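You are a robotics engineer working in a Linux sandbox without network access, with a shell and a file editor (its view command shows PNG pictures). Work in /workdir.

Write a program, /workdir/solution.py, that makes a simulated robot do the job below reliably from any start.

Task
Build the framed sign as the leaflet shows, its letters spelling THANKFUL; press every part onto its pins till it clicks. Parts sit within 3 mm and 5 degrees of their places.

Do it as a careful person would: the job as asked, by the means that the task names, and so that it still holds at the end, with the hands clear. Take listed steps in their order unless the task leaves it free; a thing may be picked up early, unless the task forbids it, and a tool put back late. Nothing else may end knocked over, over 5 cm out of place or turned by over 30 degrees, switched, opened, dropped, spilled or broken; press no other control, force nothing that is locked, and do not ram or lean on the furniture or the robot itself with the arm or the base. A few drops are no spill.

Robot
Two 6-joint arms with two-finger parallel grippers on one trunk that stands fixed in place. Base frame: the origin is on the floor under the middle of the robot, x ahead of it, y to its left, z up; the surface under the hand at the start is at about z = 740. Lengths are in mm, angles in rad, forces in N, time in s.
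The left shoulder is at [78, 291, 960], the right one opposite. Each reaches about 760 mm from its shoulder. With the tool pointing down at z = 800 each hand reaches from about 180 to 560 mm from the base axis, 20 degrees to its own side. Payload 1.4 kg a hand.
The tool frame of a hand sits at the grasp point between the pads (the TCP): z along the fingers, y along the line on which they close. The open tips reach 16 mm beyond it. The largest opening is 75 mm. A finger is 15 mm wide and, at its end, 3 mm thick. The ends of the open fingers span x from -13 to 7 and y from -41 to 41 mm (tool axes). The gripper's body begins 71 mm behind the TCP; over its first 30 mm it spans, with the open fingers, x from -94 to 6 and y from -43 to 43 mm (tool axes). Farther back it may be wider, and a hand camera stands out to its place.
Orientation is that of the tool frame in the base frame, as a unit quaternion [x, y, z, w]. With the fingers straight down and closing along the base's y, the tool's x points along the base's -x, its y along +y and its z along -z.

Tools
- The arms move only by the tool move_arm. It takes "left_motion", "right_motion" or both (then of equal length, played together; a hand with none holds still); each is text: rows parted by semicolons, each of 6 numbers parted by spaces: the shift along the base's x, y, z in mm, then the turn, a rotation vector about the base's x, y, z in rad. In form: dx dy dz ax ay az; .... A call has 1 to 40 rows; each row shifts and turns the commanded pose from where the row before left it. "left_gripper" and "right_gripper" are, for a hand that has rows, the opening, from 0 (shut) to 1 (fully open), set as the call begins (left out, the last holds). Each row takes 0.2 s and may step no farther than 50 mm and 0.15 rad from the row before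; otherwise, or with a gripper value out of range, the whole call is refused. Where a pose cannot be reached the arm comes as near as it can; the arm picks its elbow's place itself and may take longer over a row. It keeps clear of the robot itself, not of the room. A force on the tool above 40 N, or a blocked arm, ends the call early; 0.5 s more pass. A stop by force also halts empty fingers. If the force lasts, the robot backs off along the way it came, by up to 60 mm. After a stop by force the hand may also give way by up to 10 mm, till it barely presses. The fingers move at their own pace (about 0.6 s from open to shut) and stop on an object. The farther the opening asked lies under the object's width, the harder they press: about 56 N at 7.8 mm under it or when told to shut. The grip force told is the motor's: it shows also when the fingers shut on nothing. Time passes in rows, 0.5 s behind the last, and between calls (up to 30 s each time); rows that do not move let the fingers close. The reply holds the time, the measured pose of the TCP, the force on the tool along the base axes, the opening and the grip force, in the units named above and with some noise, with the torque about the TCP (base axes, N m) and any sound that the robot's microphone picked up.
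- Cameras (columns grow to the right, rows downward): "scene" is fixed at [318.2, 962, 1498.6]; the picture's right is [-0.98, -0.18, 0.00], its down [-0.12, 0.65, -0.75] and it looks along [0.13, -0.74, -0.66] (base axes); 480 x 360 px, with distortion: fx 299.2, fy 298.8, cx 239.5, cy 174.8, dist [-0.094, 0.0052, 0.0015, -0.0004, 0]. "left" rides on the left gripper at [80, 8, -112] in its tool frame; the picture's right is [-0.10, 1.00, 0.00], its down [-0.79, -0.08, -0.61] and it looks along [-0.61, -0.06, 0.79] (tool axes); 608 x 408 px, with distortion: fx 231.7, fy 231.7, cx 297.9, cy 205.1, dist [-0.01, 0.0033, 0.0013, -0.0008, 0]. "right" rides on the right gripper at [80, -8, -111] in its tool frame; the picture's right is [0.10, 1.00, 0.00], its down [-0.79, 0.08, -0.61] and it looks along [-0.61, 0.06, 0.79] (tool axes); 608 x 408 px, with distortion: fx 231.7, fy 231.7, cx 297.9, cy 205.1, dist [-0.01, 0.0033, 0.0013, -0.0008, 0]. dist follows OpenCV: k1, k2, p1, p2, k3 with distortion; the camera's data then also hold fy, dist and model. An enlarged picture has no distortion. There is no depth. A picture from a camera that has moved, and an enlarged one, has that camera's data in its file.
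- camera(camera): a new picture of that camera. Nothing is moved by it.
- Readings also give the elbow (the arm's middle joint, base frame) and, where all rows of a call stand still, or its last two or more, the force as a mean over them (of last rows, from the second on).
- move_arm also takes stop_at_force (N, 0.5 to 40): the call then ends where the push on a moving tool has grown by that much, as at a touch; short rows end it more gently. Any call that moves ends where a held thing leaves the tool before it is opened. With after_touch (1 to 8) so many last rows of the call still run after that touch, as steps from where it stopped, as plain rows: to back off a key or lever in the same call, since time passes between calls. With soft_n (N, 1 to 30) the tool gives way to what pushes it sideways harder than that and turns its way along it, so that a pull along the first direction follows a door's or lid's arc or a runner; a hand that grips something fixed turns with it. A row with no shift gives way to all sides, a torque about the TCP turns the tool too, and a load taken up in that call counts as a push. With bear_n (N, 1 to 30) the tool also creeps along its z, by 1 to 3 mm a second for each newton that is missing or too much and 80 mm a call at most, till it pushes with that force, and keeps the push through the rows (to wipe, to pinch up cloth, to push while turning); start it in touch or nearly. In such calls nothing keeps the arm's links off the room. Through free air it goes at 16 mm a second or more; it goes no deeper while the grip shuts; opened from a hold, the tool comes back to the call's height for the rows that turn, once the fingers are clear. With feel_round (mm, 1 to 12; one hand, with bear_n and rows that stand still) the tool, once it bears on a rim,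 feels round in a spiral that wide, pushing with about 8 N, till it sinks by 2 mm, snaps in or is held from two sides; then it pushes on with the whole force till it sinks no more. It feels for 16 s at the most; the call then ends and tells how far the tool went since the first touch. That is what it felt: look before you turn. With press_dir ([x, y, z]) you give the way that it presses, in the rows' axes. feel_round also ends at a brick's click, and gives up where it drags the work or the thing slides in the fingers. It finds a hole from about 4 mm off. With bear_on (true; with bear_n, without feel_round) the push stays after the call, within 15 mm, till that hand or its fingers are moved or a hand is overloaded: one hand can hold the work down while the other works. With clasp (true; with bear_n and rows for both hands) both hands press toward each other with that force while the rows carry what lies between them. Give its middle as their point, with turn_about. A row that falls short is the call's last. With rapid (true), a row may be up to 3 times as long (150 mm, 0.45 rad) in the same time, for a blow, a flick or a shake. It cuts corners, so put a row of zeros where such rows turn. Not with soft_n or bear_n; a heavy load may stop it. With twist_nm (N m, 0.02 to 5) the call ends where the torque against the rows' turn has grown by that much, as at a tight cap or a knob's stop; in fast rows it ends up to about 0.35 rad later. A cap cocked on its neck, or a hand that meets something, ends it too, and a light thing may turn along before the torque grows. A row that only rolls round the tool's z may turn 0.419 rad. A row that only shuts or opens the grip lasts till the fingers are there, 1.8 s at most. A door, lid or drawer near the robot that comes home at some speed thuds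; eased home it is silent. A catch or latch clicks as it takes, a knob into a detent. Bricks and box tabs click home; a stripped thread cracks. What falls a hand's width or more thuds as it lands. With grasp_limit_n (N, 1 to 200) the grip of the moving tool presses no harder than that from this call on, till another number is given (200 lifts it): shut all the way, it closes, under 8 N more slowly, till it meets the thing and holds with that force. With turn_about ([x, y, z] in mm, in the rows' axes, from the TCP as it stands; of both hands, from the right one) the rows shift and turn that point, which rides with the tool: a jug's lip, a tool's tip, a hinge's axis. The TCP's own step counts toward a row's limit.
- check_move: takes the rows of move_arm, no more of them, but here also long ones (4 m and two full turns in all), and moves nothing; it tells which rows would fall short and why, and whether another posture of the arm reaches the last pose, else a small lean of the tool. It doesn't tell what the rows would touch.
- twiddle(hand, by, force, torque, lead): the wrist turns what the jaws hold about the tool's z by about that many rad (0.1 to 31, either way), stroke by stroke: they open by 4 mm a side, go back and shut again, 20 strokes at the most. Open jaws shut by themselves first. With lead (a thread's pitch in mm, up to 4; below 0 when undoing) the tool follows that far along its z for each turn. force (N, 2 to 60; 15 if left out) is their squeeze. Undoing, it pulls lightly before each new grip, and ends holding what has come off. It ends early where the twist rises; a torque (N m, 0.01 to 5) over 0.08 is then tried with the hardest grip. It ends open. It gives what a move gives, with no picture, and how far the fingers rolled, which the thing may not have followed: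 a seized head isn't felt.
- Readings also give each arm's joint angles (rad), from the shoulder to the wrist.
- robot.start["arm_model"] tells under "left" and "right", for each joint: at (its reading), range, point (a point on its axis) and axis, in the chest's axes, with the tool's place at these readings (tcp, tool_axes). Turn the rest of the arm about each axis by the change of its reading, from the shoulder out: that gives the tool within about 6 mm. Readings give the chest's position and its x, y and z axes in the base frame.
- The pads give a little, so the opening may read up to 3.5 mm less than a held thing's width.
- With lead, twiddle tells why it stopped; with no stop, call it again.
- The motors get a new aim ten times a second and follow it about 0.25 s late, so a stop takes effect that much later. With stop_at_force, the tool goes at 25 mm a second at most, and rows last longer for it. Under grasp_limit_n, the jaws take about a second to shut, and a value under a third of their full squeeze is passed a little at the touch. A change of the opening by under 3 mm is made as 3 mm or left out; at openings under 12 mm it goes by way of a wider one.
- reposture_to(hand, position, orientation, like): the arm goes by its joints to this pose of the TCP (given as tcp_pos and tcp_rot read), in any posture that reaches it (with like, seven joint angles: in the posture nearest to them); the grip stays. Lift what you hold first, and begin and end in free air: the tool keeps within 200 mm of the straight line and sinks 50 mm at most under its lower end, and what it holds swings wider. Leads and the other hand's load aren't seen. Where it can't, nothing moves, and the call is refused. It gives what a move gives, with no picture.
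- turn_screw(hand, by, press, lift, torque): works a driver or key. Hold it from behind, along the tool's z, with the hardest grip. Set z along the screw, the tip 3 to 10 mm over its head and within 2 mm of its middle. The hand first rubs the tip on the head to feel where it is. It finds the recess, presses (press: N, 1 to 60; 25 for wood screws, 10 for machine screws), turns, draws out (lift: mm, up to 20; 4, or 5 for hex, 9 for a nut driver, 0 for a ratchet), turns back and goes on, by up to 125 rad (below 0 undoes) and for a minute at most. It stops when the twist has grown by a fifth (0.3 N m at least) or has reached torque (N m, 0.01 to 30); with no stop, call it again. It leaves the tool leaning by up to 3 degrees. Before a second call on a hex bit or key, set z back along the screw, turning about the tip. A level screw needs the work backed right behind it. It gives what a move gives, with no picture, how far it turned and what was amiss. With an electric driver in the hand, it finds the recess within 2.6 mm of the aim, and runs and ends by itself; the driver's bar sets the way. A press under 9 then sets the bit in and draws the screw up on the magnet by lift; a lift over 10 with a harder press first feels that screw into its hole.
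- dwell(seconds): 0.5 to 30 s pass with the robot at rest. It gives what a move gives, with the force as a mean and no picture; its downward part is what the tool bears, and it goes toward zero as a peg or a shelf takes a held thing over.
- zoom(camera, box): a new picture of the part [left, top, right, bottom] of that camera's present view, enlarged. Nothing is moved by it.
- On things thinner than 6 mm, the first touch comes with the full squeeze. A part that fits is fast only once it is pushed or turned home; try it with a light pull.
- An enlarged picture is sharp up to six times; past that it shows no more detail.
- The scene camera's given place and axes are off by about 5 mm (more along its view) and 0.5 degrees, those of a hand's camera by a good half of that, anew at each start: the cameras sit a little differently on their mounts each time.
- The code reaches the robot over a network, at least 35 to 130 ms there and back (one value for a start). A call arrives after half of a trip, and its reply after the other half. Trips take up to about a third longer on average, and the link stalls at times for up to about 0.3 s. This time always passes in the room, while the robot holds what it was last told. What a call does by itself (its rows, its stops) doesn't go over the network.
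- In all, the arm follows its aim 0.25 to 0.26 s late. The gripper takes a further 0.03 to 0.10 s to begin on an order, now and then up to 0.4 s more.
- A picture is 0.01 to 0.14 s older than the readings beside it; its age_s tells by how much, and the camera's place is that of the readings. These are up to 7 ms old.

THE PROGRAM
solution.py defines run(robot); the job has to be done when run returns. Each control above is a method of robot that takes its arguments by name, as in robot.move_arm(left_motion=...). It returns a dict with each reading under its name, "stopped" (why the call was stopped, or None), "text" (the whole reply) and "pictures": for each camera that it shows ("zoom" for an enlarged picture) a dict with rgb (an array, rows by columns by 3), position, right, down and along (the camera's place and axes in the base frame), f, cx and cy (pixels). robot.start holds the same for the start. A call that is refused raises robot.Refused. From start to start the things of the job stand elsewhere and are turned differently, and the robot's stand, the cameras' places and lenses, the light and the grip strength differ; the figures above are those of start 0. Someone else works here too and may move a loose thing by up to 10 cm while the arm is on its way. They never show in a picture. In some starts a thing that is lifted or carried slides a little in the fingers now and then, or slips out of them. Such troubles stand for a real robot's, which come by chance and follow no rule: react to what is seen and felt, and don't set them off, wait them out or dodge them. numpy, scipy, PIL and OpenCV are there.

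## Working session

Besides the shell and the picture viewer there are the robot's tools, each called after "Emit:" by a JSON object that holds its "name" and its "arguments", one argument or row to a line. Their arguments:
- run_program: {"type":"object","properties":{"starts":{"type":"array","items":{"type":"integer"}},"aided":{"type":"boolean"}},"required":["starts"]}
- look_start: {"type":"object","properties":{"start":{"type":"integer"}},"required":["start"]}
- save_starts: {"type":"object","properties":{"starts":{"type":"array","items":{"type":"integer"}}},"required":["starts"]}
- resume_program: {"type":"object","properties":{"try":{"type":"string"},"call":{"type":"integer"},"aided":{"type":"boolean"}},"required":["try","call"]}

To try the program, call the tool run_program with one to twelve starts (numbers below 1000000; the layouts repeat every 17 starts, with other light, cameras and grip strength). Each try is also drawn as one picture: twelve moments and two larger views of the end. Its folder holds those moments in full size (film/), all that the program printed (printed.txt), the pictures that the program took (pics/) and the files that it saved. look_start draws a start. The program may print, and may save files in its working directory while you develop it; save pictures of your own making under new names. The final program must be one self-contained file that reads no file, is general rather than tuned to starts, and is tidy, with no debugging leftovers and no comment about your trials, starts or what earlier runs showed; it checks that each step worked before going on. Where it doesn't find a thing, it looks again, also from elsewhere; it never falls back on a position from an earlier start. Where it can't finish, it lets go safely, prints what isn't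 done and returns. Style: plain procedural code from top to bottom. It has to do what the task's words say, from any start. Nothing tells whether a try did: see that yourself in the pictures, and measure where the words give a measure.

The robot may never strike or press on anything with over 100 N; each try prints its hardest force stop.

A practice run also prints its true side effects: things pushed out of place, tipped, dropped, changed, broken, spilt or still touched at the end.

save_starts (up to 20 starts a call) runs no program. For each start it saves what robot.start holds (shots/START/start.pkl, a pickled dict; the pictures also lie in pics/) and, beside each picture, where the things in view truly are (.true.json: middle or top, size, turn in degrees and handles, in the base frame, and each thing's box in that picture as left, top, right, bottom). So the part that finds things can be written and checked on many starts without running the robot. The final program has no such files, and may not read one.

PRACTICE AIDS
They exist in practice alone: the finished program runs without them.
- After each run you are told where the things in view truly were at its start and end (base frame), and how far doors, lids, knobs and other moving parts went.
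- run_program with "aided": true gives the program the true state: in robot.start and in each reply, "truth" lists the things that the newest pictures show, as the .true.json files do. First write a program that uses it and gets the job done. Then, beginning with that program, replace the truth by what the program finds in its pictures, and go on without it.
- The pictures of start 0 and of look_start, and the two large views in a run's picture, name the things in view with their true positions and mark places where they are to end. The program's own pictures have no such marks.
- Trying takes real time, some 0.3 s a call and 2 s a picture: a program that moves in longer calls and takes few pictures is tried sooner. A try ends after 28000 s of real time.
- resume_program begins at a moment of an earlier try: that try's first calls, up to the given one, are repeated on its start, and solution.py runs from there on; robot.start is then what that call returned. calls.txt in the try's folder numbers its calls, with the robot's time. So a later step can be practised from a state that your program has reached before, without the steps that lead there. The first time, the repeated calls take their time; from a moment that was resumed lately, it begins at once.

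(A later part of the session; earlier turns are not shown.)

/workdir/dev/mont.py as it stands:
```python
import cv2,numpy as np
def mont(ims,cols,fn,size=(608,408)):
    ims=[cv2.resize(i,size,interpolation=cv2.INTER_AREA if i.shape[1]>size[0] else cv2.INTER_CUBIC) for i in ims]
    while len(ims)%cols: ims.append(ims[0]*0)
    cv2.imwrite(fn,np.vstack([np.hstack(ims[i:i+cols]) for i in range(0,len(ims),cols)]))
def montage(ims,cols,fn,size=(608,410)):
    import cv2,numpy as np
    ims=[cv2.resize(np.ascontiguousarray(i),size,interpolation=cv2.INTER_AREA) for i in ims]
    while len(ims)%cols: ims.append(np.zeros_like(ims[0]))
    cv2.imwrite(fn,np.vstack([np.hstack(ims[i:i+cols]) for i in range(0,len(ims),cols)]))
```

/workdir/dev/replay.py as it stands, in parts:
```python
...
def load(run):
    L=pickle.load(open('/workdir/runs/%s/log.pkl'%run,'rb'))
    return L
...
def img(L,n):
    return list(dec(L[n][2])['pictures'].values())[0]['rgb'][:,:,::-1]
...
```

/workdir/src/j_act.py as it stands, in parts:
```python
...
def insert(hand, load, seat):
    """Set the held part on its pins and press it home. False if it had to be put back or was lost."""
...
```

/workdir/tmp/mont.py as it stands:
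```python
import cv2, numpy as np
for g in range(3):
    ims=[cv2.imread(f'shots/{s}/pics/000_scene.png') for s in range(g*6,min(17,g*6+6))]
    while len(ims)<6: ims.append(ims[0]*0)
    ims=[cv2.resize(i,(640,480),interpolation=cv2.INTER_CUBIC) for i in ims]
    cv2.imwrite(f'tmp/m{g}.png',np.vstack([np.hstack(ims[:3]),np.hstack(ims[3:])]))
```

```bash
cd /workdir; cat dev/dbg.py dev/full.py dev/replay.py dev/show.py dev/mock.py mk.sh; ls runs/020_start0 | head -50; cat runs/020_start0/trace.txt | head -150
```

```text
# ================================================================ development aids
import pickle, time, traceback, types
np.set_printoptions(precision=2, suppress=True, linewidth=200)
LOG=[];DB={'n':0,'t':0.,'t0':time.time(),'truth':{},'lines':[]}
LIMITS=[400,700]
class Watchdog(BaseException):pass
def say(*a):
    DB['lines'].append('%d t%.0f '%(DB['n'],DB['t'])+' '.join(('%.2f'%v if isinstance(v,float) else str(v)) for v in a))
    open('trace.txt','a').write(DB['lines'][-1]+'\n')
def spy(real):
    def method(n):
        def f(**k):
            if DB['n']>LIMITS[0] or time.time()-DB['t0']>LIMITS[1]:raise Watchdog()
            r=getattr(real,n)(**k);DB['n']+=1;DB['t']=r.get('t',DB['t'])
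            r2=dict(r);r2['pictures']={a:{**p,'rgb':cv2.imencode('.jpg',p['rgb'][:,:,::-1],[1,97,cv2.IMWRITE_JPEG_SAMPLING_FACTOR,cv2.IMWRITE_JPEG_SAMPLING_FACTOR_444])[1]} for a,p in r['pictures'].items()}
            LOG.append((n,k,r2))
            if 'truth' in r:DB['truth']=r['truth']
            if n!='zoom':
                extra=[l for l in r['text'].split('\n') if not l.startswith(('t:','left_','right_','chest','truth','left joints allow','right joints allow')) and l.strip()]
                if extra: say('   >>',' | '.join(extra)[:330])
            return r
        return f
    LOG.append(('start',{},{k:v for k,v in real.start.items()}))
    return types.SimpleNamespace(start=real.start,Refused=real.Refused,**{n:method(n) for n in ('move_arm','zoom','dwell','camera','check_move')})
def watch(name,fmt):
    f=globals()[name]
    def g(*a,**k):
        r=f(*a,**k)
        try:say(name,*fmt(r,*a,**k))
        except Exception as e:say(name,'fmt error',repr(e))
        return r
    globals()[name]=g
def xyz(T): return None if T is None else '(%.1f %.1f %.1f %.1fd)'%(*T[:3,3],np.degrees(yaw_of(T)))
def six(d): return '[%.2f %.2f %.2f | %.2f %.2f %.2f]'%(*d[:3],*np.degrees(d[3:]))
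def fs(f): return ('none',) if f is None else (f.get('kind',''),xyz(f['T']),'s%.2f m%.2f n%d'%(f['score'],f['marks'],f['count']),'lead %.2f'%f['lead'] if 'lead' in f else '')
def overlay(name,picture,items,others=()):
    im=np.ascontiguousarray((255*(picture['pixels'][:,:,::-1]/255)**.7).astype(np.uint8));im[picture['mask']]//=2
    S=solid(items,others)(EYE,picture,5.)
    for u,kd in zip(project(picture,S[:,:3])[0],S[:,6]):
        cv2.circle(im,tuple(np.round(u*16).astype(int)),11,[(0,0,255),(0,255,0),(255,0,255),(0,255,255),(0,128,255),(255,255,0)][int(kd)],-1,cv2.LINE_AA,4)
    cv2.imwrite('o%04d_%s.jpg'%(DB['n'],name),im)
def state(): return dict(parts=parts,arms=arms,table_seen=table_seen,sightings=sightings)
def dump():
    pickle.dump(LOG,open('log.pkl','wb'));pickle.dump(state(),open('state.pkl','wb'))
def guarded(f,real):
    try:f(spy(real))
    except (Exception,Watchdog):
        say(traceback.format_exc());print(traceback.format_exc()[-700:])
    dump();print('real %.0f s'%(time.time()-DB['t0']))
def checkpoint():
    pickle.dump(state(),open('ck%04d.pkl'%DB['n'],'wb'))
def resume(r):
    global robot
    import base64,zlib
    robot=r;s=pickle.loads(zlib.decompress(base64.b64decode(RESUME)))
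    parts[:]=s['parts'];arms.update(s['arms']);sightings[:]=s['sightings'];table_seen[:]=s['table_seen']
    if 'left_tcp_pos' in r.start:take_readings(r.start)
def find(kind): return [p for p in parts if p['kind']==kind][0]
def rd(hand,what=''):
    a=arms[hand];say(what,'true',xyz(tool_pose(hand)),'lag',six(offset(a['command'],a['read'])),'F',a['force'],'gap %.1f'%a['gap'])
def nm(p): return p['kind']
def wrapb(name,before):
    f=globals()[name]
    def g(*a,**k):
        before(*a,**k);return f(*a,**k)
    globals()[name]=g
def er(f): return (f['error']*(1,1,1,57,57,57)) if f and 'error' in f else ''
FITS=[]
_fit=fit
def fit(*a,**k):
    r=_fit(*a,**k);FITS.append((r,a[1],a[3]));del FITS[:-5];return r
def lastfit(name,items,save=False):
    r,guess,pics=FITS[-1]
    if save:overlay(name,pics[0],[(k,r['T']@T) for k,T in items])
    return (*fs(r),'mk',r['marked'],six(offset(guess,r['T'])),er(r))
watch('calibrate_mount',lambda r,h:(h,r,six(offset(arms[h]['told mount'],arms[h]['mount']))))
watch('best_fit',lambda r,*a:fs(r))
watch('take_stock',lambda r,h:(h,[nm(p) for p in missing()],[b.round().astype(int).tolist() for b in r[1]]))
watch('measure',lambda r,h,p,s:(nm(p),r is not None,*lastfit('measure',items_of(p),r is None)))
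watch('measure_load',lambda r,h,l,pics:(r,*lastfit('load',[(nm(l['part']),EYE)],not r),'gap %.1f'%arms[h]['gap']))
watch('measure_board',lambda r,h,l,seat,pics,sp:(r,*lastfit('board',items_of(parts[0]),not r),'rel',six(offset(EYE,inv(parts[0]['T']@seat)@tool_pose(h)@l['held']))))
watch('grab',lambda r,h,p,G,w:(nm(p),r,'gap %.1f of %.1f'%(arms[h]['gap'],w),six(offset(p['T']@G,tool_pose(h))) if p['T'] is not None else ''))
CUR={}
def rel(h):
    l=CUR.get('load');return six(offset(EYE,inv(parts[0]['T']@CUR['seat'])@tool_pose(h)@l['held'])) if l else ''
watch('push',lambda r,h,F:(F,rel(h),arms[h]['force']))
watch('line_up',lambda r,h,T,*a:(six(offset(T,tool_pose(h))),))
watch('press_with_fingertips',lambda r,h,p:(r,))
watch('still_held',lambda r,h,l:(r,'gap %.1f'%arms[h]['gap'])) if 0 else 0
wrapb('insert',lambda h,l,s:CUR.update(load=l,seat=s))
SUM=[]
def summ(s):SUM.append(s);return s
watch('insert',lambda r,h,l,s:(summ(nm(l['part']).upper()+('' if r and l['part']['clicked'] else '?' if r else '!')),))
watch('put_down',lambda r,h,l,s:(summ('c:'+nm(l['part'])+'!'*(not r)),xyz(s),xyz(l['part']['T'])))
watch('pick_up',lambda r,h,p,g:(summ('nopick:'+nm(p)) if r is None else 'ok',))
watch('rake',lambda r,h,p,hook,way:(summ('r:'+nm(p)+'!'*(not r)),xyz(p['T'])))
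watch('slide_board',lambda r,h,G,w,path:(summ('slide'+'!'*(not r)),xyz(path[-1]),xyz(parts[0]['T'])))
wrapb('rake',lambda h,p,hook,way:say('== RAKE',h,nm(p),xyz(p['T']),'tilt %.2f'%np.arccos(-hook[2,2]),xyz(hook),way))
wrapb('pick_up',lambda h,p,g:say('== PICK',h,nm(p),xyz(p['T']),xyz(GRASPS[nm(p)]['G'][g]),'tilt %.2f'%np.arccos(-GRASPS[nm(p)]['G'][g][2,2])))
wrapb('slide_board',lambda h,G,w,path:say('== SLIDE',h,xyz(G),'w%.0f'%w,xyz(path[0]),xyz(path[-1])))
wrapb('board_at_home',lambda:None)
_fm=find_missing
def find_missing(*a):
    r=_fm(*a);checkpoint();return r
def main(r):
    if RESUME is None:build(r)
    else:
        resume(r)
        for p in parts:p.setdefault('clicked',False);p.setdefault('failures',0)
        globals()['get_ready']=lambda r:True
        build(r)
def run(r):
    guarded(main,r);print(' '.join(SUM).replace(' plank','').replace(' rail','R').replace(' sprig','S'))
"""Replay a logged run offline against the current code (valid while the same calls are made)."""
import pickle,cv2,types,numpy as np
def load(run):
    L=pickle.load(open('/workdir/runs/%s/log.pkl'%run,'rb'))
    return L
def dec(r):
    r=dict(r);r['pictures']={a:{**p,'rgb':(cv2.imdecode(p['rgb'],1)[:,:,::-1].copy() if p['rgb'].ndim<3 else p['rgb'])} for a,p in r['pictures'].items()};return r
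def img(L,n):
    return list(dec(L[n][2])['pictures'].values())[0]['rgb'][:,:,::-1]
import sys;sys.path.insert(0,'/workdir')
import solution as S
def restore(run):
    s=pickle.load(open('/workdir/runs/%s/state.pkl'%run,'rb'))
    S.parts[:]=s['parts'];S.arms.update(s['arms']);S.sightings[:]=s['sightings'];S.table_seen[:]=s['table_seen']
    S.say=lambda *a:print(*[('%.2f'%v if isinstance(v,float) else v) for v in a])
    return load(run)
def pic(L,n):
    name,k,r=L[n];hand=k['camera'];d=dec(r)['pictures']['zoom']
    gap=[L[i][2][hand+'_finger_gap'] for i in range(n) if hand+'_finger_gap' in L[i][2]][-1]
    cam=S.camera_pose(d)
    return S.aim(dict(hand=hand,pixels=d['rgb'].astype(np.float32),f=d['f'],c=np.array([d['cx'],d['cy']]),read=cam@S.inv(S.arms[hand]['told mount']),gap=gap))
def over(picture,items,others=(),scale=1):
    im=np.ascontiguousarray((255*(picture['pixels'][:,:,::-1]/255)**.7).astype(np.uint8));im[picture['mask']]=(im[picture['mask']]*.7).astype(np.uint8)
    im=cv2.resize(im,None,fx=scale,fy=scale,interpolation=cv2.INTER_CUBIC)
    E=S.solid(items,others)(S.EYE,picture,5.)
    for u,kd in zip(S.project(picture,E[:,:3])[0],E[:,6]):
        cv2.circle(im,tuple(np.round(((u+.5)*scale-.5)*16).astype(int)),11,[(0,0,255),(0,255,0),(255,0,255),(0,255,255),(0,128,255),(255,255,0)][int(kd)],-1,cv2.LINE_AA,4)
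    return im
import sys,glob;sys.path.insert(0,'/workdir/dev')
from mont import *
run=sorted(glob.glob('/workdir/runs/'+sys.argv[1]+'*'))[-1]
fs=sorted(glob.glob(run+'/o*.jpg'))
if len(sys.argv)>3: fs=[f for f in fs if int(sys.argv[2])<=int(f.split('/')[-1][1:5])<=int(sys.argv[3])]
ims=[]
for f in fs[:20]:
    im=cv2.imread(f);cv2.putText(im,f.split('/')[-1][1:-4],(5,28),0,1,(0,255,255),2);ims.append(im)
cols=2 if len(ims)<=4 else 3 if len(ims)<=9 else 4
montage(ims,cols,'/workdir/tmp/m.png',{2:(608,410),3:(480,324),4:(380,256)}[cols])
"""Planner alone, with actions that always work."""
import sys,time;sys.path.insert(0,'/workdir/dev')
from replay import *
import solution as S
np.set_printoptions(precision=1,suppress=True)
def draw(name):
    im=cv2.resize(np.uint8(S.table_seen)*40+20,None,fx=5,fy=5,interpolation=cv2.INTER_NEAREST);im=cv2.cvtColor(im,cv2.COLOR_GRAY2BGR)
    for k,T in S.standing():
        P=S.place(T,np.c_[S.SHAPES[k]['loops'][0],0*S.SHAPES[k]['loops'][0][:,0]])[:,:2]-S.MAP_LOW
        cv2.polylines(im,[P.astype(np.int32)],True,(0,255,255),2)
    im=im[100:1700,:800].transpose(1,0,2)[::-1,::-1].copy();cv2.putText(im,name,(10,50),0,1.6,(255,255,255),3);return im
def go(run,verbose=False,jitter=0):
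    restore(run);log=[];ims=[draw(run)]
    for p in S.parts:
        p.update(clicked=False,failures=0);S.mark_table(S.place(p['T'],S.SHAPES[p['kind']]['cloud'])[:,:2])
    def note(s):
        log.append(s)
        if verbose:print('  ',s);ims.append(draw(s))
    def pick_up(hand,part,g):
        T=part['T'];part['T']=None;return dict(part=part,origin=T,g=g)
    def put_down(hand,load,spot):
        load['part']['T']=spot;note('c:'+load['part']['kind']+(' %s %s>%s'%(hand,S.xyz(load['origin']),S.xyz(spot)) if verbose else ''));return True
    def insert(hand,load,seat):
        load['part'].update(seat=seat,clicked=True);note(load['part']['kind'].upper()+(' '+hand if verbose else ''));return True
    def rake(hand,part,hook,way):
        way=way*min(1,(90 if part['kind'] in S.SMALL else 150)/S.norm(way))
        part['T']=S.pose(np.eye(3),way)@part['T']@S.flat(0,0,S.chance.normal()*(.3 if part['kind'] in S.SMALL else .05),0)
        note('r:%s %d t%.1f'%(part['kind'],S.norm(way),np.arccos(-hook[2,2]))+(' %s %s'%(hand,way) if verbose else ''));return True
    def slide(hand,G,w,path):
        S.parts[0]['T']=path[-1];note('slide'+(' %s %s w%d'%(hand,S.xyz(path[-1]),w) if verbose else ''));return True
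    S.pick_up,S.put_down,S.insert,S.rake,S.slide_board=pick_up,put_down,insert,rake,slide
    S.find_missing=lambda *a:True
    t=time.time();ok=all(S.work_on(step) for step in S.STEPS)
    print(run,ok,'%.0fs'%(time.time()-t),'carries',sum(l[:2]=='c:' for l in log),'rakes',sum(l[:2]=='r:' for l in log),'fail',[(p['kind'],p['failures']) for p in S.parts if p['failures']])
    if not verbose:print('    ',', '.join(log))
    return ims+[draw('end')]
if __name__=='__main__':
    import glob
    from mont import montage
    v=len(sys.argv)==2;ims=[]
    for s in sys.argv[1:]:
        run=[r for r in sorted(glob.glob('/workdir/runs/*_start%s/state.pkl'%s)) if r.split('/')[-2][:3] in('012','019','020')][-1].split('/')[-2]
        r=go(run,v);ims+=r if v else [r[0],r[-1]]
    montage(ims[:24],4,'/workdir/tmp/m.png',(440,220))
#!/bin/bash
# usage: mk.sh dev/test.py [state.pkl]
cd /workdir; cat src/[a-y]_*.py dev/dbg.py $1 > solution.py
if [ -n "$2" ]; then python - "$2" >> solution.py <<'P'
import sys,base64,zlib
print('RESUME=%r'%base64.b64encode(zlib.compress(open(sys.argv[1],'rb').read())))
P
else echo 'RESUME=None' >> solution.py; fi
python -c "import solution"
calls.txt
film
film.png
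log.pkl
pics
printed.txt
solution.py
state.pkl
trace.txt
4 t5 calibrate_mount left True [-1.31 0.30 -0.96 | -0.14 -0.00 0.07]
8 t7 best_fit board (368.3 41.3 739.9 -6.1d) s0.90 m0.71 n512 lead 0.42
12 t12 best_fit board (354.6 21.5 741.2 -4.9d) s0.93 m0.79 n591 lead 0.48
16 t20 best_fit board (362.6 24.4 742.1 -1.3d) s0.94 m0.74 n467 lead 0.44
20 t23 best_fit board (358.8 27.5 741.7 -1.1d) s0.93 m0.79 n583 lead 0.46
23 t27 best_fit A (436.6 -165.0 740.0 -146.9d) s0.99 m1.00 n122 lead 0.77
24 t27 best_fit F (320.1 -210.7 739.5 88.7d) s1.00 m1.00 n146 lead 0.76
25 t27 best_fit K (278.8 -132.2 740.0 -164.8d) s0.96 m1.00 n177 lead 0.54
26 t27 best_fit H (375.8 -344.3 739.6 -56.2d) s0.99 m1.00 n127 lead 0.12
27 t27 best_fit N (208.3 -277.7 739.4 -41.6d) s1.00 m1.00 n148 lead 0.13
28 t27 best_fit right sprig (269.0 -395.8 739.5 -165.8d) s0.99 m1.00 n187 lead 0.97
29 t27 best_fit left sprig (764.6 336.4 740.2 105.5d) s1.00 m1.00 n197 lead 0.66
30 t27 best_fit N (344.2 355.4 738.8 13.3d) s0.35 m0.11 n211 lead 0.05
31 t27 best_fit F (772.4 241.6 740.4 -91.9d) s0.47 m0.52 n119 lead 0.01
33 t27 best_fit short rail (443.3 411.0 739.4 93.8d) s0.85 m0.06 n282 lead 0.91
35 t27 best_fit top plank (548.8 322.4 739.9 -97.7d) s1.00 m1.00 n410 lead 1.11
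37 t27 best_fit long rail (645.7 367.8 739.7 86.7d) s0.45 m0.06 n371 lead 0.51
37 t27 take_stock left ['bottom plank', 'word plank', 'long rail', 'long rail', 'short rail', 'short rail', 'T', 'U', 'L', 'heart'] [[689, 99, 1520, 0], [346, 377, 6556, 0], [824, 228, 7760, 1], [453, 426, 21529, 0], [659, 387, 34785, 0]]
40 t37 best_fit A (627.3 -296.2 741.8 -166.0d) s0.32 m0.20 n117 lead 0.07
42 t37 best_fit short rail (548.4 -349.4 738.1 89.2d) s1.00 m1.00 n606 lead 2.00
44 t37 best_fit word plank (631.4 -57.7 740.8 71.9d) s0.55 m0.10 n573 lead 0.02
45 t37 best_fit F (697.8 97.0 739.8 -108.1d) s0.43 m0.06 n164 lead 0.05
45 t37 take_stock left ['bottom plank', 'word plank', 'long rail', 'long rail', 'short rail', 'T', 'U', 'L', 'heart'] [[667, -298, 3442, 0], [614, -143, 5071, 0], [682, 58, 7068, 0], [653, 313, 26027, 0], [821, 143, 27637, 1]]
49 t43 best_fit bottom plank (648.9 370.1 741.8 -93.4d) s1.00 m1.00 n572 lead 0.98
51 t43 best_fit short rail (640.4 21.9 738.4 71.5d) s0.29 m0.10 n368 lead 0.39
53 t43 best_fit short rail (660.5 16.4 740.5 71.6d) s0.51 m0.07 n354 lead 0.58
53 t43 take_stock left ['word plank', 'long rail', 'long rail', 'short rail', 'T', 'U', 'L', 'heart'] [[455, 367, 4529, 0], [648, 717, 13982, 1], [805, 68, 25985, 1], [654, -24, 27713, 0]]
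56 t50 best_fit K (771.0 244.5 741.3 -176.9d) s0.32 m0.27 n143 lead 0.40
58 t50 best_fit word plank (497.0 801.4 739.3 179.5d) s0.33 m0.01 n627 lead 0.01
60 t50 best_fit short rail (434.2 516.6 739.3 93.8d) s0.82 m0.03 n429 lead 0.85
60 t50 take_stock left ['word plank', 'long rail', 'long rail', 'short rail', 'T', 'U', 'L', 'heart'] [[791, 228, 6439, 1], [365, 716, 16093, 1], [444, 460, 17716, 0]]
63 t54 best_fit A (438.9 605.2 739.7 -161.2d) s0.30 m0.10 n149 lead 0.01
65 t54 best_fit short rail (322.1 438.0 739.1 103.0d) s0.82 m0.03 n429 lead 0.04
67 t54 best_fit long rail (310.0 488.8 739.8 103.1d) s0.97 m0.91 n531 lead 1.03
69 t54 best_fit word plank (295.7 804.6 737.7 179.2d) s0.42 m0.01 n502 lead 0.01
70 t54 best_fit F (692.8 91.1 740.1 -108.2d) s0.36 m0.16 n112 lead 0.04
70 t54 take_stock left ['word plank', 'long rail', 'short rail', 'T', 'U', 'L', 'heart'] [[439, 584, 3104, 0], [454, 379, 6162, 0], [312, 716, 15606, 1], [676, 42, 18565, 0], [797, 141, 23733, 1]]
74 t64 calibrate_mount right True [-0.58 -1.41 0.02 | 0.10 -0.01 -0.20]
78 t67 best_fit board (352.6 36.4 742.4 -0.4d) s0.86 m0.62 n723 lead 0.41
82 t71 best_fit board (358.5 25.8 740.3 -0.5d) s0.92 m0.70 n451 lead 0.38
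86 t78 best_fit board (358.4 26.4 741.6 -1.0d) s0.91 m0.66 n447 lead 0.42
90 t83 best_fit board (357.5 26.2 739.4 -0.6d) s0.89 m0.61 n534 lead 0.40
93 t86 best_fit L (804.5 -351.3 740.0 -86.8d) s0.99 m1.00 n105 lead 1.29
94 t86 best_fit left sprig (344.1 368.4 739.6 89.2d) s0.19 m0.19 n179 lead 0.07
95 t86 best_fit U (665.8 -473.7 740.3 -36.1d) s1.00 m1.00 n120 lead 0.72
96 t86 best_fit F (616.1 -166.8 740.5 161.8d) s0.29 m0.05 n152 lead 0.12
98 t86 best_fit short rail (718.4 -269.2 739.0 9.6d) s1.00 m1.00 n401 lead 2.00
98 t86 take_stock right ['word plank', 'long rail', 'long rail', 'T', 'heart'] [[755, -144, 898, 0], [452, 343, 993, 0], [343, 410, 4356, 1], [623, -130, 6744, 0]]
101 t92 best_fit A (452.4 314.9 739.1 -176.4d) s0.22 m0.12 n147 lead 0.04
102 t92 best_fit A (340.7 385.5 740.2 -151.7d) s0.24 m0.09 n121 lead 0.02
102 t92 take_stock right ['word plank', 'long rail', 'long rail', 'T', 'heart'] [[452, 365, 3616, 1], [340, 383, 4071, 0], [626, -102, 12643, 0], [807, -81, 18584, 1]]
105 t98 best_fit T (596.8 -599.5 739.1 -89.5d) s1.00 m1.00 n143 lead 0.64
107 t98 best_fit word plank (638.2 -32.8 739.3 76.2d) s0.14 m0.10 n762 lead 0.01
109 t98 best_fit word plank (637.6 -33.1 740.0 -107.8d) s0.99 m0.96 n820 lead 1.05
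109 t98 take_stock right ['long rail', 'long rail', 'heart'] [[802, -52, 22736, 1], [670, -734, 28818, 1]]
112 t104 best_fit heart (354.9 -551.7 739.9 135.0d) s0.96 m1.00 n131 lead 1.08
112 t104 take_stock right ['long rail', 'long rail'] [[363, -770, 85808, 1]]
116 t107 best_fit short rail (813.8 -149.9 741.5 176.1d) s0.17 m0.10 n383 lead 0.27
116 t107 take_stock right ['long rail', 'long rail'] [[784, -91, 15368, 1], [317, -771, 74942, 1]]
120 t113 best_fit heart (434.4 607.6 739.9 50.9d) s0.26 m0.09 n134 lead 0.01
122 t113 best_fit short rail (318.3 445.6 740.0 103.1d) s0.82 m0.41 n455 lead 0.45
123 t113 best_fit F (283.0 629.8 739.9 13.1d) s0.30 m0.01 n210 lead 0.06
123 t113 take_stock left ['long rail', 'long rail'] [[438, 569, 4367, 0], [451, 365, 4744, 0], [284, 608, 4552, 0], [345, 716, 21684, 1]]
126 t118 best_fit F (285.7 632.6 740.2 13.3d) s0.26 m0.00 n184 lead 0.02
128 t118 best_fit long rail (438.3 464.9 739.5 94.1d) s1.00 m1.00 n374 lead 2.00
130 t118 best_fit word plank (337.0 809.6 735.4 179.5d) s0.38 m0.03 n585 lead 0.17
132 t118 best_fit short rail (773.6 157.2 742.3 85.9d) s0.38 m0.25 n294 lead 0.63
132 t118 take_stock left ['long rail'] [[427, 620, 340, 0], [287, 611, 3370, 0], [291, 717, 10846, 1], [805, 163, 27143, 1]]
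135 t123 best_fit L (273.4 621.7 740.0 -166.7d) s0.33 m0.04 n161 lead 0.06
137 t123 best_fit word plank (481.9 809.4 740.0 -0.6d) s0.32 m0.03 n563 lead 0.02
137 t123 take_stock left ['long rail'] [[285, 601, 3131, 0], [347, 716, 16827, 1]]
142 t131 best_fit top plank (640.2 -28.9 740.0 72.5d) s0.00 m0.00 n0 lead 0.00
142 t131 take_stock right ['long rail'] [[679, -274, 3606, 0], [740, -736, 27608, 1], [807, -7, 35472, 1]]
146 t135 best_fit short rail (715.0 -267.7 737.7 9.6d) s0.98 m1.00 n456 lead 1.98
146 t135 take_stock right ['long rail'] [[691, -277, 10283, 0], [792, -59, 15696, 1]]
149 t143 take_stock left ['long rail'] [[807, 703, 664, 1], [806, 50, 52238, 1]]
151 t145 take_stock left ['long rail'] [[810, 24, 62623, 1]]
155 t150 best_fit word plank (517.7 802.7 742.6 -0.1d) s0.36 m0.05 n840 lead 0.02
155 t150 take_stock left ['long rail'] [[418, 716, 21018, 1]]
157 t156 take_stock left ['long rail'] [[787, 63, 26343, 1]]
160 t159 best_fit F (275.3 636.6 738.8 -166.5d) s0.23 m0.01 n149 lead 0.02
162 t159 best_fit word plank (521.6 720.7 744.2 -0.9d) s0.30 m0.08 n490 lead 0.07
162 t159 take_stock left ['long rail'] [[551, -266, 2169, 0], [286, 620, 7663, 0], [461, 715, 33452, 1]]
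165 t162 best_fit U (555.2 -278.4 740.9 91.6d) s0.22 m0.19 n123 lead 0.01
165 t162 take_stock left ['long rail', 'K'] [[287, -120, 583, 0], [754, 704, 2200, 1], [555, -297, 4724, 0]]
168 t165 best_fit F (281.8 634.6 740.2 13.1d) s0.33 m0.01 n147 lead 0.05
170 t165 best_fit word plank (520.3 712.8 735.6 179.5d) s0.34 m0.05 n555 lead 0.16
170 t165 take_stock left ['long rail', 'K'] [[281, 615, 8135, 0], [399, 716, 26049, 1], [805, 100, 34033, 1]]
173 t168 best_fit L (277.2 628.0 739.7 -166.8d) s0.33 m0.02 n157 lead 0.03
173 t168 take_stock left ['long rail', 'K'] [[289, 603, 3725, 0], [656, 714, 5136, 1], [256, 717, 6828, 1]]
178 t175 best_fit top plank (777.5 -4.3 742.2 -93.8d) s0.47 m0.27 n403 lead 0.06
178 t175 take_stock right ['long rail', 'K'] [[290, -122, 890, 0], [780, -58, 25156, 1]]
181 t179 best_fit K (278.6 -133.0 740.6 -164.6d) s0.97 m1.00 n203 lead 0.54
181 t179 take_stock right ['word plank', 'long rail', 'long rail'] [[452, 323, 694, 0], [551, -433, 1202, 0], [682, 124, 1391, 0], [524, -749, 82193, 1]]
184 t182 best_fit F (450.4 330.3 739.2 10.6d) s0.17 m0.08 n118 lead 0.01
186 t182 best_fit short rail (636.5 12.3 738.6 72.2d) s0.16 m0.00 n537 lead 0.16
188 t182 best_fit short rail (547.6 -346.2 739.6 89.6d) s0.99 m1.00 n417 lead 1.99
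188 t182 take_stock right ['word plank', 'long rail', 'long rail'] [[780, -702, 351, 1], [450, 348, 3585, 0], [659, 27, 10198, 0], [557, -358, 10351, 0], [683, -276, 3426, 0]]
192 t187 best_fit short rail (717.3 -266.8 738.8 9.6d) s1.00 m1.00 n449 lead 2.00
194 t187 best_fit long rail (547.9 -376.9 739.5 89.5d) s0.45 m0.00 n445 lead 0.45
194 t187 take_stock right ['word plank', 'long rail', 'long rail'] [[723, -262, 5992, 0], [560, -317, 6981, 0], [802, -68, 27024, 1], [645, -41, 31995, 0], [443, -764, 99441, 1]]
197 t192 best_fit A (557.1 -440.7 740.8 -97.4d) s0.21 m0.17 n113 lead 0.01
197 t192 take_stock right ['word plank', 'long rail', 'long rail'] [[669, -720, 6009, 0], [565, -371, 16045, 0], [263, -769, 32616, 1]]
201 t198 best_fit F (280.3 625.8 740.1 13.3d) s0.37 m0.10 n153 lead 0.14
201 t198 take_stock left ['word plank', 'long rail', 'long rail'] [[429, 609, 2025, 0], [281, 596, 3493, 0], [420, 715, 16636, 1]]
206 t207 best_fit short rail (547.8 -346.3 739.1 89.6d) s0.94 m0.91 n422 lead 1.85
208 t207 best_fit short rail (717.2 -265.8 737.5 9.6d) s1.00 m1.00 n540 lead 2.00
210 t207 best_fit long rail (620.6 -35.3 740.6 72.2d) s0.16 m0.13 n676 lead 0.30
210 t207 take_stock right ['word plank', 'long rail', 'long rail'] [[554, -363, 10471, 0], [714, -261, 5276, 0], [632, -60, 11900, 0]]
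215 t216 best_fit word plank (652.1 13.9 739.7 72.2d) s0.53 m0.14 n608 lead 0.00
217 t216 best_fit long rail (438.1 463.9 739.8 94.0d) s0.97 m0.84 n506 lead 0.95
219 t216 best_fit short rail (658.6 17.5 740.3 72.0d) s0.62 m0.02 n178 lead 0.16
219 t216 take_stock left ['word plank', 'long rail'] [[783, 32, 15672, 1], [539, 715, 23966, 1], [649, -41, 30562, 0]]
224 t224 best_fit short rail (547.8 -347.8 738.8 89.4d) s0.98 m1.00 n445 lead 1.98
226 t224 best_fit short rail (715.3 -268.2 739.0 9.5d) s0.97 m1.00 n529 lead 1.97
227 t224 best_fit F (610.7 -167.9 739.9 162.1d) s0.24 m0.08 n139 lead 0.04
229 t224 best_fit short rail (817.6 -155.6 742.6 175.8d) s0.18 m0.00 n404 lead 0.18
229 t224 take_stock right ['word plank', 'long rail'] [[554, -334, 10622, 0], [713, -272, 7092, 0], [626, -131, 15588, 0], [808, -89, 39035, 1], [476, -747, 41745, 1]]
233 t235 best_fit A (551.2 -255.9 738.3 1.8d) s0.24 m0.12 n166 lead 0.05
235 t235 best_fit word plank (638.4 -33.2 739.8 -107.9d) s1.00 m1.00 n699 lead 1.14
237 t235 best_fit top plank (788.4 121.6 741.7 85.7d) s0.45 m0.30 n453 lead 0.07
237 t235 take_stock left ['long rail'] [[553, -278, 2589, 0], [810, 112, 35457, 1]]
240 t245 take_stock right ['long rail', 'U'] [[680, -471, 2334, 0], [600, -771, 42911, 1]]
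245 t252 best_fit F (318.6 -211.4 739.3 88.7d) s1.00 m1.00 n146 lead 0.76
246 t252 best_fit L (789.3 241.3 740.3 -88.1d) s0.55 m0.30 n101 lead 0.03
246 t252 take_stock left ['word plank', 'long rail', 'U'] [[355, 343, 350, 0], [685, 99, 1328, 0], [825, 229, 7393, 1]]
250 t256 best_fit short rail (549.1 -348.6 738.3 89.4d) s1.00 m1.00 n602 lead 2.00
251 t256 best_fit A (627.7 -295.1 741.6 -165.9d) s0.27 m0.18 n134 lead 0.03
251 t256 Traceback (most recent call last):
  File "solution.py", line 1919, in guarded
    try:f(spy(real))
        ~^^^^^^^^^^^
  File "solution.py", line 1979, in main
    if RESUME is None:build(r)
                      ~~~~~^^^
  File "solution.py", line 1865, in build
    if get_ready(the_robot):
       ~~~~~~~~~^^^^^^^^^^^
  File "solution.py", line 1165, in get_ready
    return find_missing(unknown)
  File "solution.py", line 1977, in find_missing
    r=_fm(*a);checkpoint();return r
  File "solution.py", line 1128, in find_missing
    unknown += survey(hand, views)
               ~~~~~~^^^^^^^^^^^^^
  File "solution.py", line 1084, in survey
    picture, blobs = take_stock(hand)
                     ~~~~~~~~~~^^^^^^
  File "solution.py", line 1901, in g
    r=f(*a,**k)
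```

```bash
cd /workdir; ls shots | tr '\n' ' '; cat shots/0/pics/000_scene.true.json | head -c 700; echo; grep -v -e best_fit -e calibrate_mount runs/020_start9/trace.txt | cut -c1-210 | sed -n '10,70p'
```

```text
0 1 10 11 12 13 14 15 16 2 3 4 5 6 7 8 9 {"time_s": 0.0, "things": [{"name": "sign board", "centre": [358.0, 26.0, 751.0], "size": [360.0, 210.0, 22.0], "yaw": -1.0, "tilt": 0, "foot_top_z": [740.0, 761.0], "box": [222, 145, 318, 190]}, {"name": "two-pin plank", "centre": [548.0, 325.0, 749.0], "size": [314.0, 54.0, 18.0], "yaw": -97.0, "tilt": 0, "foot_top_z": [740.0, 757.0], "box": [179, 182, 229, 256]}, {"name": "four-pin plank", "centre": [648.0, 372.0, 749.0], "size": [314.0, 54.0, 18.0], "yaw": -93.0, "tilt": 0, "foot_top_z": [740.0, 757.0], "box": [144, 187, 198, 264]}, {"name": "word plank", "centre": [640.0, -32.0, 753.0], "size": [314.0, 54.0, 26.0], "yaw": -108.0, "tilt": 0, "foot_top_z": [740.0, 765.0], "box": [180, 128
107 t90 take_stock right ['word plank', 'long rail', 'long rail'] [[309, -795, 51062, 1], [759, -109, 61698, 1]]
111 t96 take_stock right ['long rail', 'long rail'] [[815, -119, 40105, 1]]
120 t104 take_stock left ['long rail'] [[210, -19, 530, 0], [309, 415, 10264, 0], [597, 691, 84756, 1]]
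125 t110 take_stock left [] [[774, 106, 4591, 1]]
125 t110 == SLIDE right (122.4 81.7 29.6 -0.0d) w31 (415.6 -36.8 740.0 -163.3d) (333.0 -35.0 740.0 -90.0d)
128 t116 take_stock right [] []
130 t116 measure board True  (416.0 -36.9 739.3 -163.4d) s0.95 m0.81 n516  mk 84 [0.33 -0.08 -0.70 | -0.13 0.15 -0.11] [0.1  0.05 0.22 0.13 0.07 0.03]
133 t118 measure board True  (416.0 -37.3 739.1 -163.4d) s0.93 m0.87 n516  mk 84 [0.07 -0.42 -0.17 | -0.00 0.00 -0.01] [0.08 0.05 0.16 0.09 0.06 0.03]
138 t124 grab board True gap 29.9 of 30.7 [-0.57 -0.35 0.43 | 0.17 0.04 -0.22]
139 t129    >> stopped in row 22 (right hand): the held thing left the tool; the commanded pose is now the measured one
144 t133 measure board False  (351.2 -39.8 733.5 -123.8d) s0.04 m0.00 n644  mk 84 [0.33 -7.43 -6.48 | -0.20 -0.53 -3.60] [1.15 0.65 1.32 0.57 0.6  0.39]
144 t133 slide_board slide (333.0 -35.0 740.0 -90.0d) None
151 t135 take_stock right ['board', 'long rail'] [[407, 335, 2509, 0], [821, -153, 46123, 1], [399, -89, 94102, 0]]
157 t142 take_stock right ['board'] [[417, -48, 105248, 0]]
163 t149 take_stock right ['board', 'long rail'] [[411, 298, 2819, 0], [809, 125, 3461, 1], [381, -63, 73530, 0]]
169 t159 take_stock left ['board', 'long rail'] [[501, 494, 373, 0], [399, 389, 8762, 0], [343, -78, 46207, 0]]
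176 t168 take_stock right ['board'] [[820, -223, 25182, 1], [379, -92, 80188, 0]]
178 t172 take_stock right ['board'] [[602, 3, 13690, 0], [814, -93, 50375, 1]]
181 t180 take_stock left ['board'] [[587, -62, 25773, 0], [813, -25, 32717, 1]]
187 t184 take_stock left [] [[796, 48, 13763, 1]]
187 t184 == SLIDE right (122.4 81.7 29.6 -0.0d) w31 (438.2 -59.2 740.0 -153.3d) (333.0 -35.0 740.0 -90.0d)
190 t194 take_stock right [] []
192 t194 measure board True  (438.0 -59.8 739.7 -153.3d) s0.96 m0.85 n515  mk 84 [-0.16 -0.59 -0.29 | 0.03 0.15 -0.01] [0.08 0.06 0.22 0.11 0.08 0.03]
195 t195 measure board True  (437.5 -58.7 739.4 -153.1d) s0.93 m0.84 n518  mk 84 [-0.48 1.14 -0.35 | -0.00 0.03 0.11] [0.08 0.05 0.16 0.08 0.07 0.03]
198 t199 grab board True gap 29.9 of 30.7 [-0.20 0.36 -0.27 | 0.04 -0.08 0.34]
204 t210 measure board False  (333.4 -39.6 738.9 -92.1d) s0.03 m0.01 n489  mk 84 [1.40 6.37 -1.07 | -0.10 -0.12 -0.84] [1.4  0.86 1.49 0.48 0.59 0.52]
204 t210 slide_board slide (333.0 -35.0 740.0 -90.0d) None
208 t212 take_stock right ['word plank'] [[781, -143, 67899, 1]]
212 t217 take_stock right [] []
212 t217 == SLIDE right (144.8 69.8 29.6 -83.4d) w55 (474.9 -41.5 740.0 -147.7d) (333.0 -35.0 740.0 -90.0d)
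214 t221 take_stock right [] []
216 t221 measure board True  (475.3 -41.4 740.4 -147.7d) s0.96 m0.84 n464  mk 156 [0.41 0.15 0.44 | 0.17 0.24 -0.06] [0.08 0.12 0.56 0.25 0.18 0.04]
219 t223 measure board True  (474.8 -41.3 739.7 -147.7d) s0.94 m0.82 n466  mk 144 [-0.56 0.04 -0.79 | 0.02 0.09 0.06] [0.08 0.11 0.28 0.13 0.09 0.04]
222 t227 grab board True gap 54.5 of 55.3 [-0.18 0.76 -0.86 | -0.05 0.03 -0.14]
223 t230    >> stopped in row 13 (right hand): the held thing left the tool; the commanded pose is now the measured one
228 t234 measure board False  (418.0 -30.9 740.9 -121.8d) s0.09 m0.07 n407  mk 116 [9.98 16.18 0.87 | -0.13 -0.05 1.47] [1.52 0.54 1.81 0.55 0.65 0.58]
228 t234 slide_board slide (333.0 -35.0 740.0 -90.0d) None
232 t237 take_stock right ['board'] [[823, -153, 47505, 1], [451, -60, 82784, 1]]
234 t241 take_stock right ['board', 'long rail', 'left sprig'] [[313, 379, 1210, 0], [817, -67, 62146, 1], [446, -77, 90384, 1]]
238 t245 take_stock right ['board', 'word plank', 'long rail', 'left sprig'] [[410, 232, 1147, 0], [689, 54, 1232, 0], [473, -36, 117498, 0]]
244 t250 take_stock right ['board', 'word plank', 'long rail'] [[319, 376, 4631, 1], [561, -64, 138174, 1]]
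249 t258 take_stock left ['board', 'word plank', 'long rail'] [[530, 80, 24116, 1], [352, 587, 55798, 1]]
251 t262 Traceback (most recent call last):
  File "solution.py", line 1919, in guarded
    try:f(spy(real))
        ~^^^^^^^^^^^
  File "solution.py", line 1979, in main
    if RESUME is None:build(r)
                      ~~~~~^^^
  File "solution.py", line 1867, in build
    if not work_on(step):
           ~~~~~~~^^^^^^
  File "solution.py", line 1847, in work_on
    find_missing()
    ~~~~~~~~~~~~^^
  File "solution.py", line 1977, in find_missing
    r=_fm(*a);checkpoint();return r
  File "solution.py", line 1134, in find_missing
    look_at(blob, used, 240 if blob[2] < 2500 else 330)
    ~~~~~~~^^^^^^^^^^^^^^^^^^^^^^^^^^^^^^^^^^^^^^^^^^^^
  File "solution.py", line 1106, in look_at
```

```bash
cd /workdir; sed -n '/^144 /,/^187 /p' runs/020_start9/trace.txt | grep best_fit | cut -c1-120; cat > tmp/v.py <<'E'
import sys;sys.path.insert(0,'dev')
from replay import *
from mont import montage
L=load(sys.argv[1]);ims=[]
for n in map(int,sys.argv[2:]):
    while L[n][0]!='zoom':n+=1
    im=np.ascontiguousarray((255*(img(L,n)/255)**.7).astype(np.uint8));cv2.putText(im,str(n),(5,28),0,1,(0,255,255),2);ims.append(im)
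cols=2 if len(ims)<=4 else 3 if len(ims)<=9 else 4
montage(ims,cols,'/workdir/tmp/m.png',{2:(608,410),3:(480,324),4:(380,256)}[cols])
E
python tmp/v.py 020_start9 146 153 159 165 171 183; grep -n zoom runs/020_start9/calls.txt | sed -n '1,3p'
```

```text
147 t135 best_fit right sprig (403.8 318.3 738.5 -90.6d) s0.20 m0.23 n224 lead 0.08
149 t135 best_fit long rail (309.5 464.5 738.2 94.1d) s0.97 m0.85 n671 lead 1.05
151 t135 best_fit top plank (494.8 -119.0 738.5 -153.2d) s0.45 m0.00 n421 lead 0.00
155 t142 best_fit long rail (393.2 434.2 740.7 93.5d) s0.92 m0.84 n534 lead 0.85
157 t142 best_fit bottom plank (380.5 0.3 737.6 -153.1d) s0.42 m0.05 n537 lead 0.00
160 t149 best_fit heart (409.2 295.7 740.3 112.3d) s0.20 m0.00 n89 lead 0.01
161 t149 best_fit heart (774.1 117.5 741.4 149.2d) s0.49 m0.50 n99 lead 0.10
163 t149 best_fit short rail (291.3 -135.5 739.7 116.6d) s0.37 m0.12 n412 lead 0.49
167 t159 best_fit L (499.1 474.4 739.9 -90.6d) s0.36 m0.00 n144 lead 0.36
169 t159 best_fit short rail (290.0 -117.2 738.0 116.9d) s0.42 m0.29 n347 lead 0.71
174 t168 best_fit long rail (395.7 436.8 738.4 93.3d) s0.98 m0.81 n613 lead 0.90
176 t168 best_fit long rail (482.6 -137.8 740.4 26.8d) s0.47 m0.06 n420 lead 0.07
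185 t184 best_fit short rail (568.5 19.3 743.0 116.7d) s0.38 m0.09 n393 lead 0.47
187 t184 best_fit board (438.2 -59.3 740.4 -153.2d) s0.87 m0.80 n640 lead 0.49
4:4 5.2 s zoom
6:6 7.3 s zoom
7:7 7.4 s zoom
```

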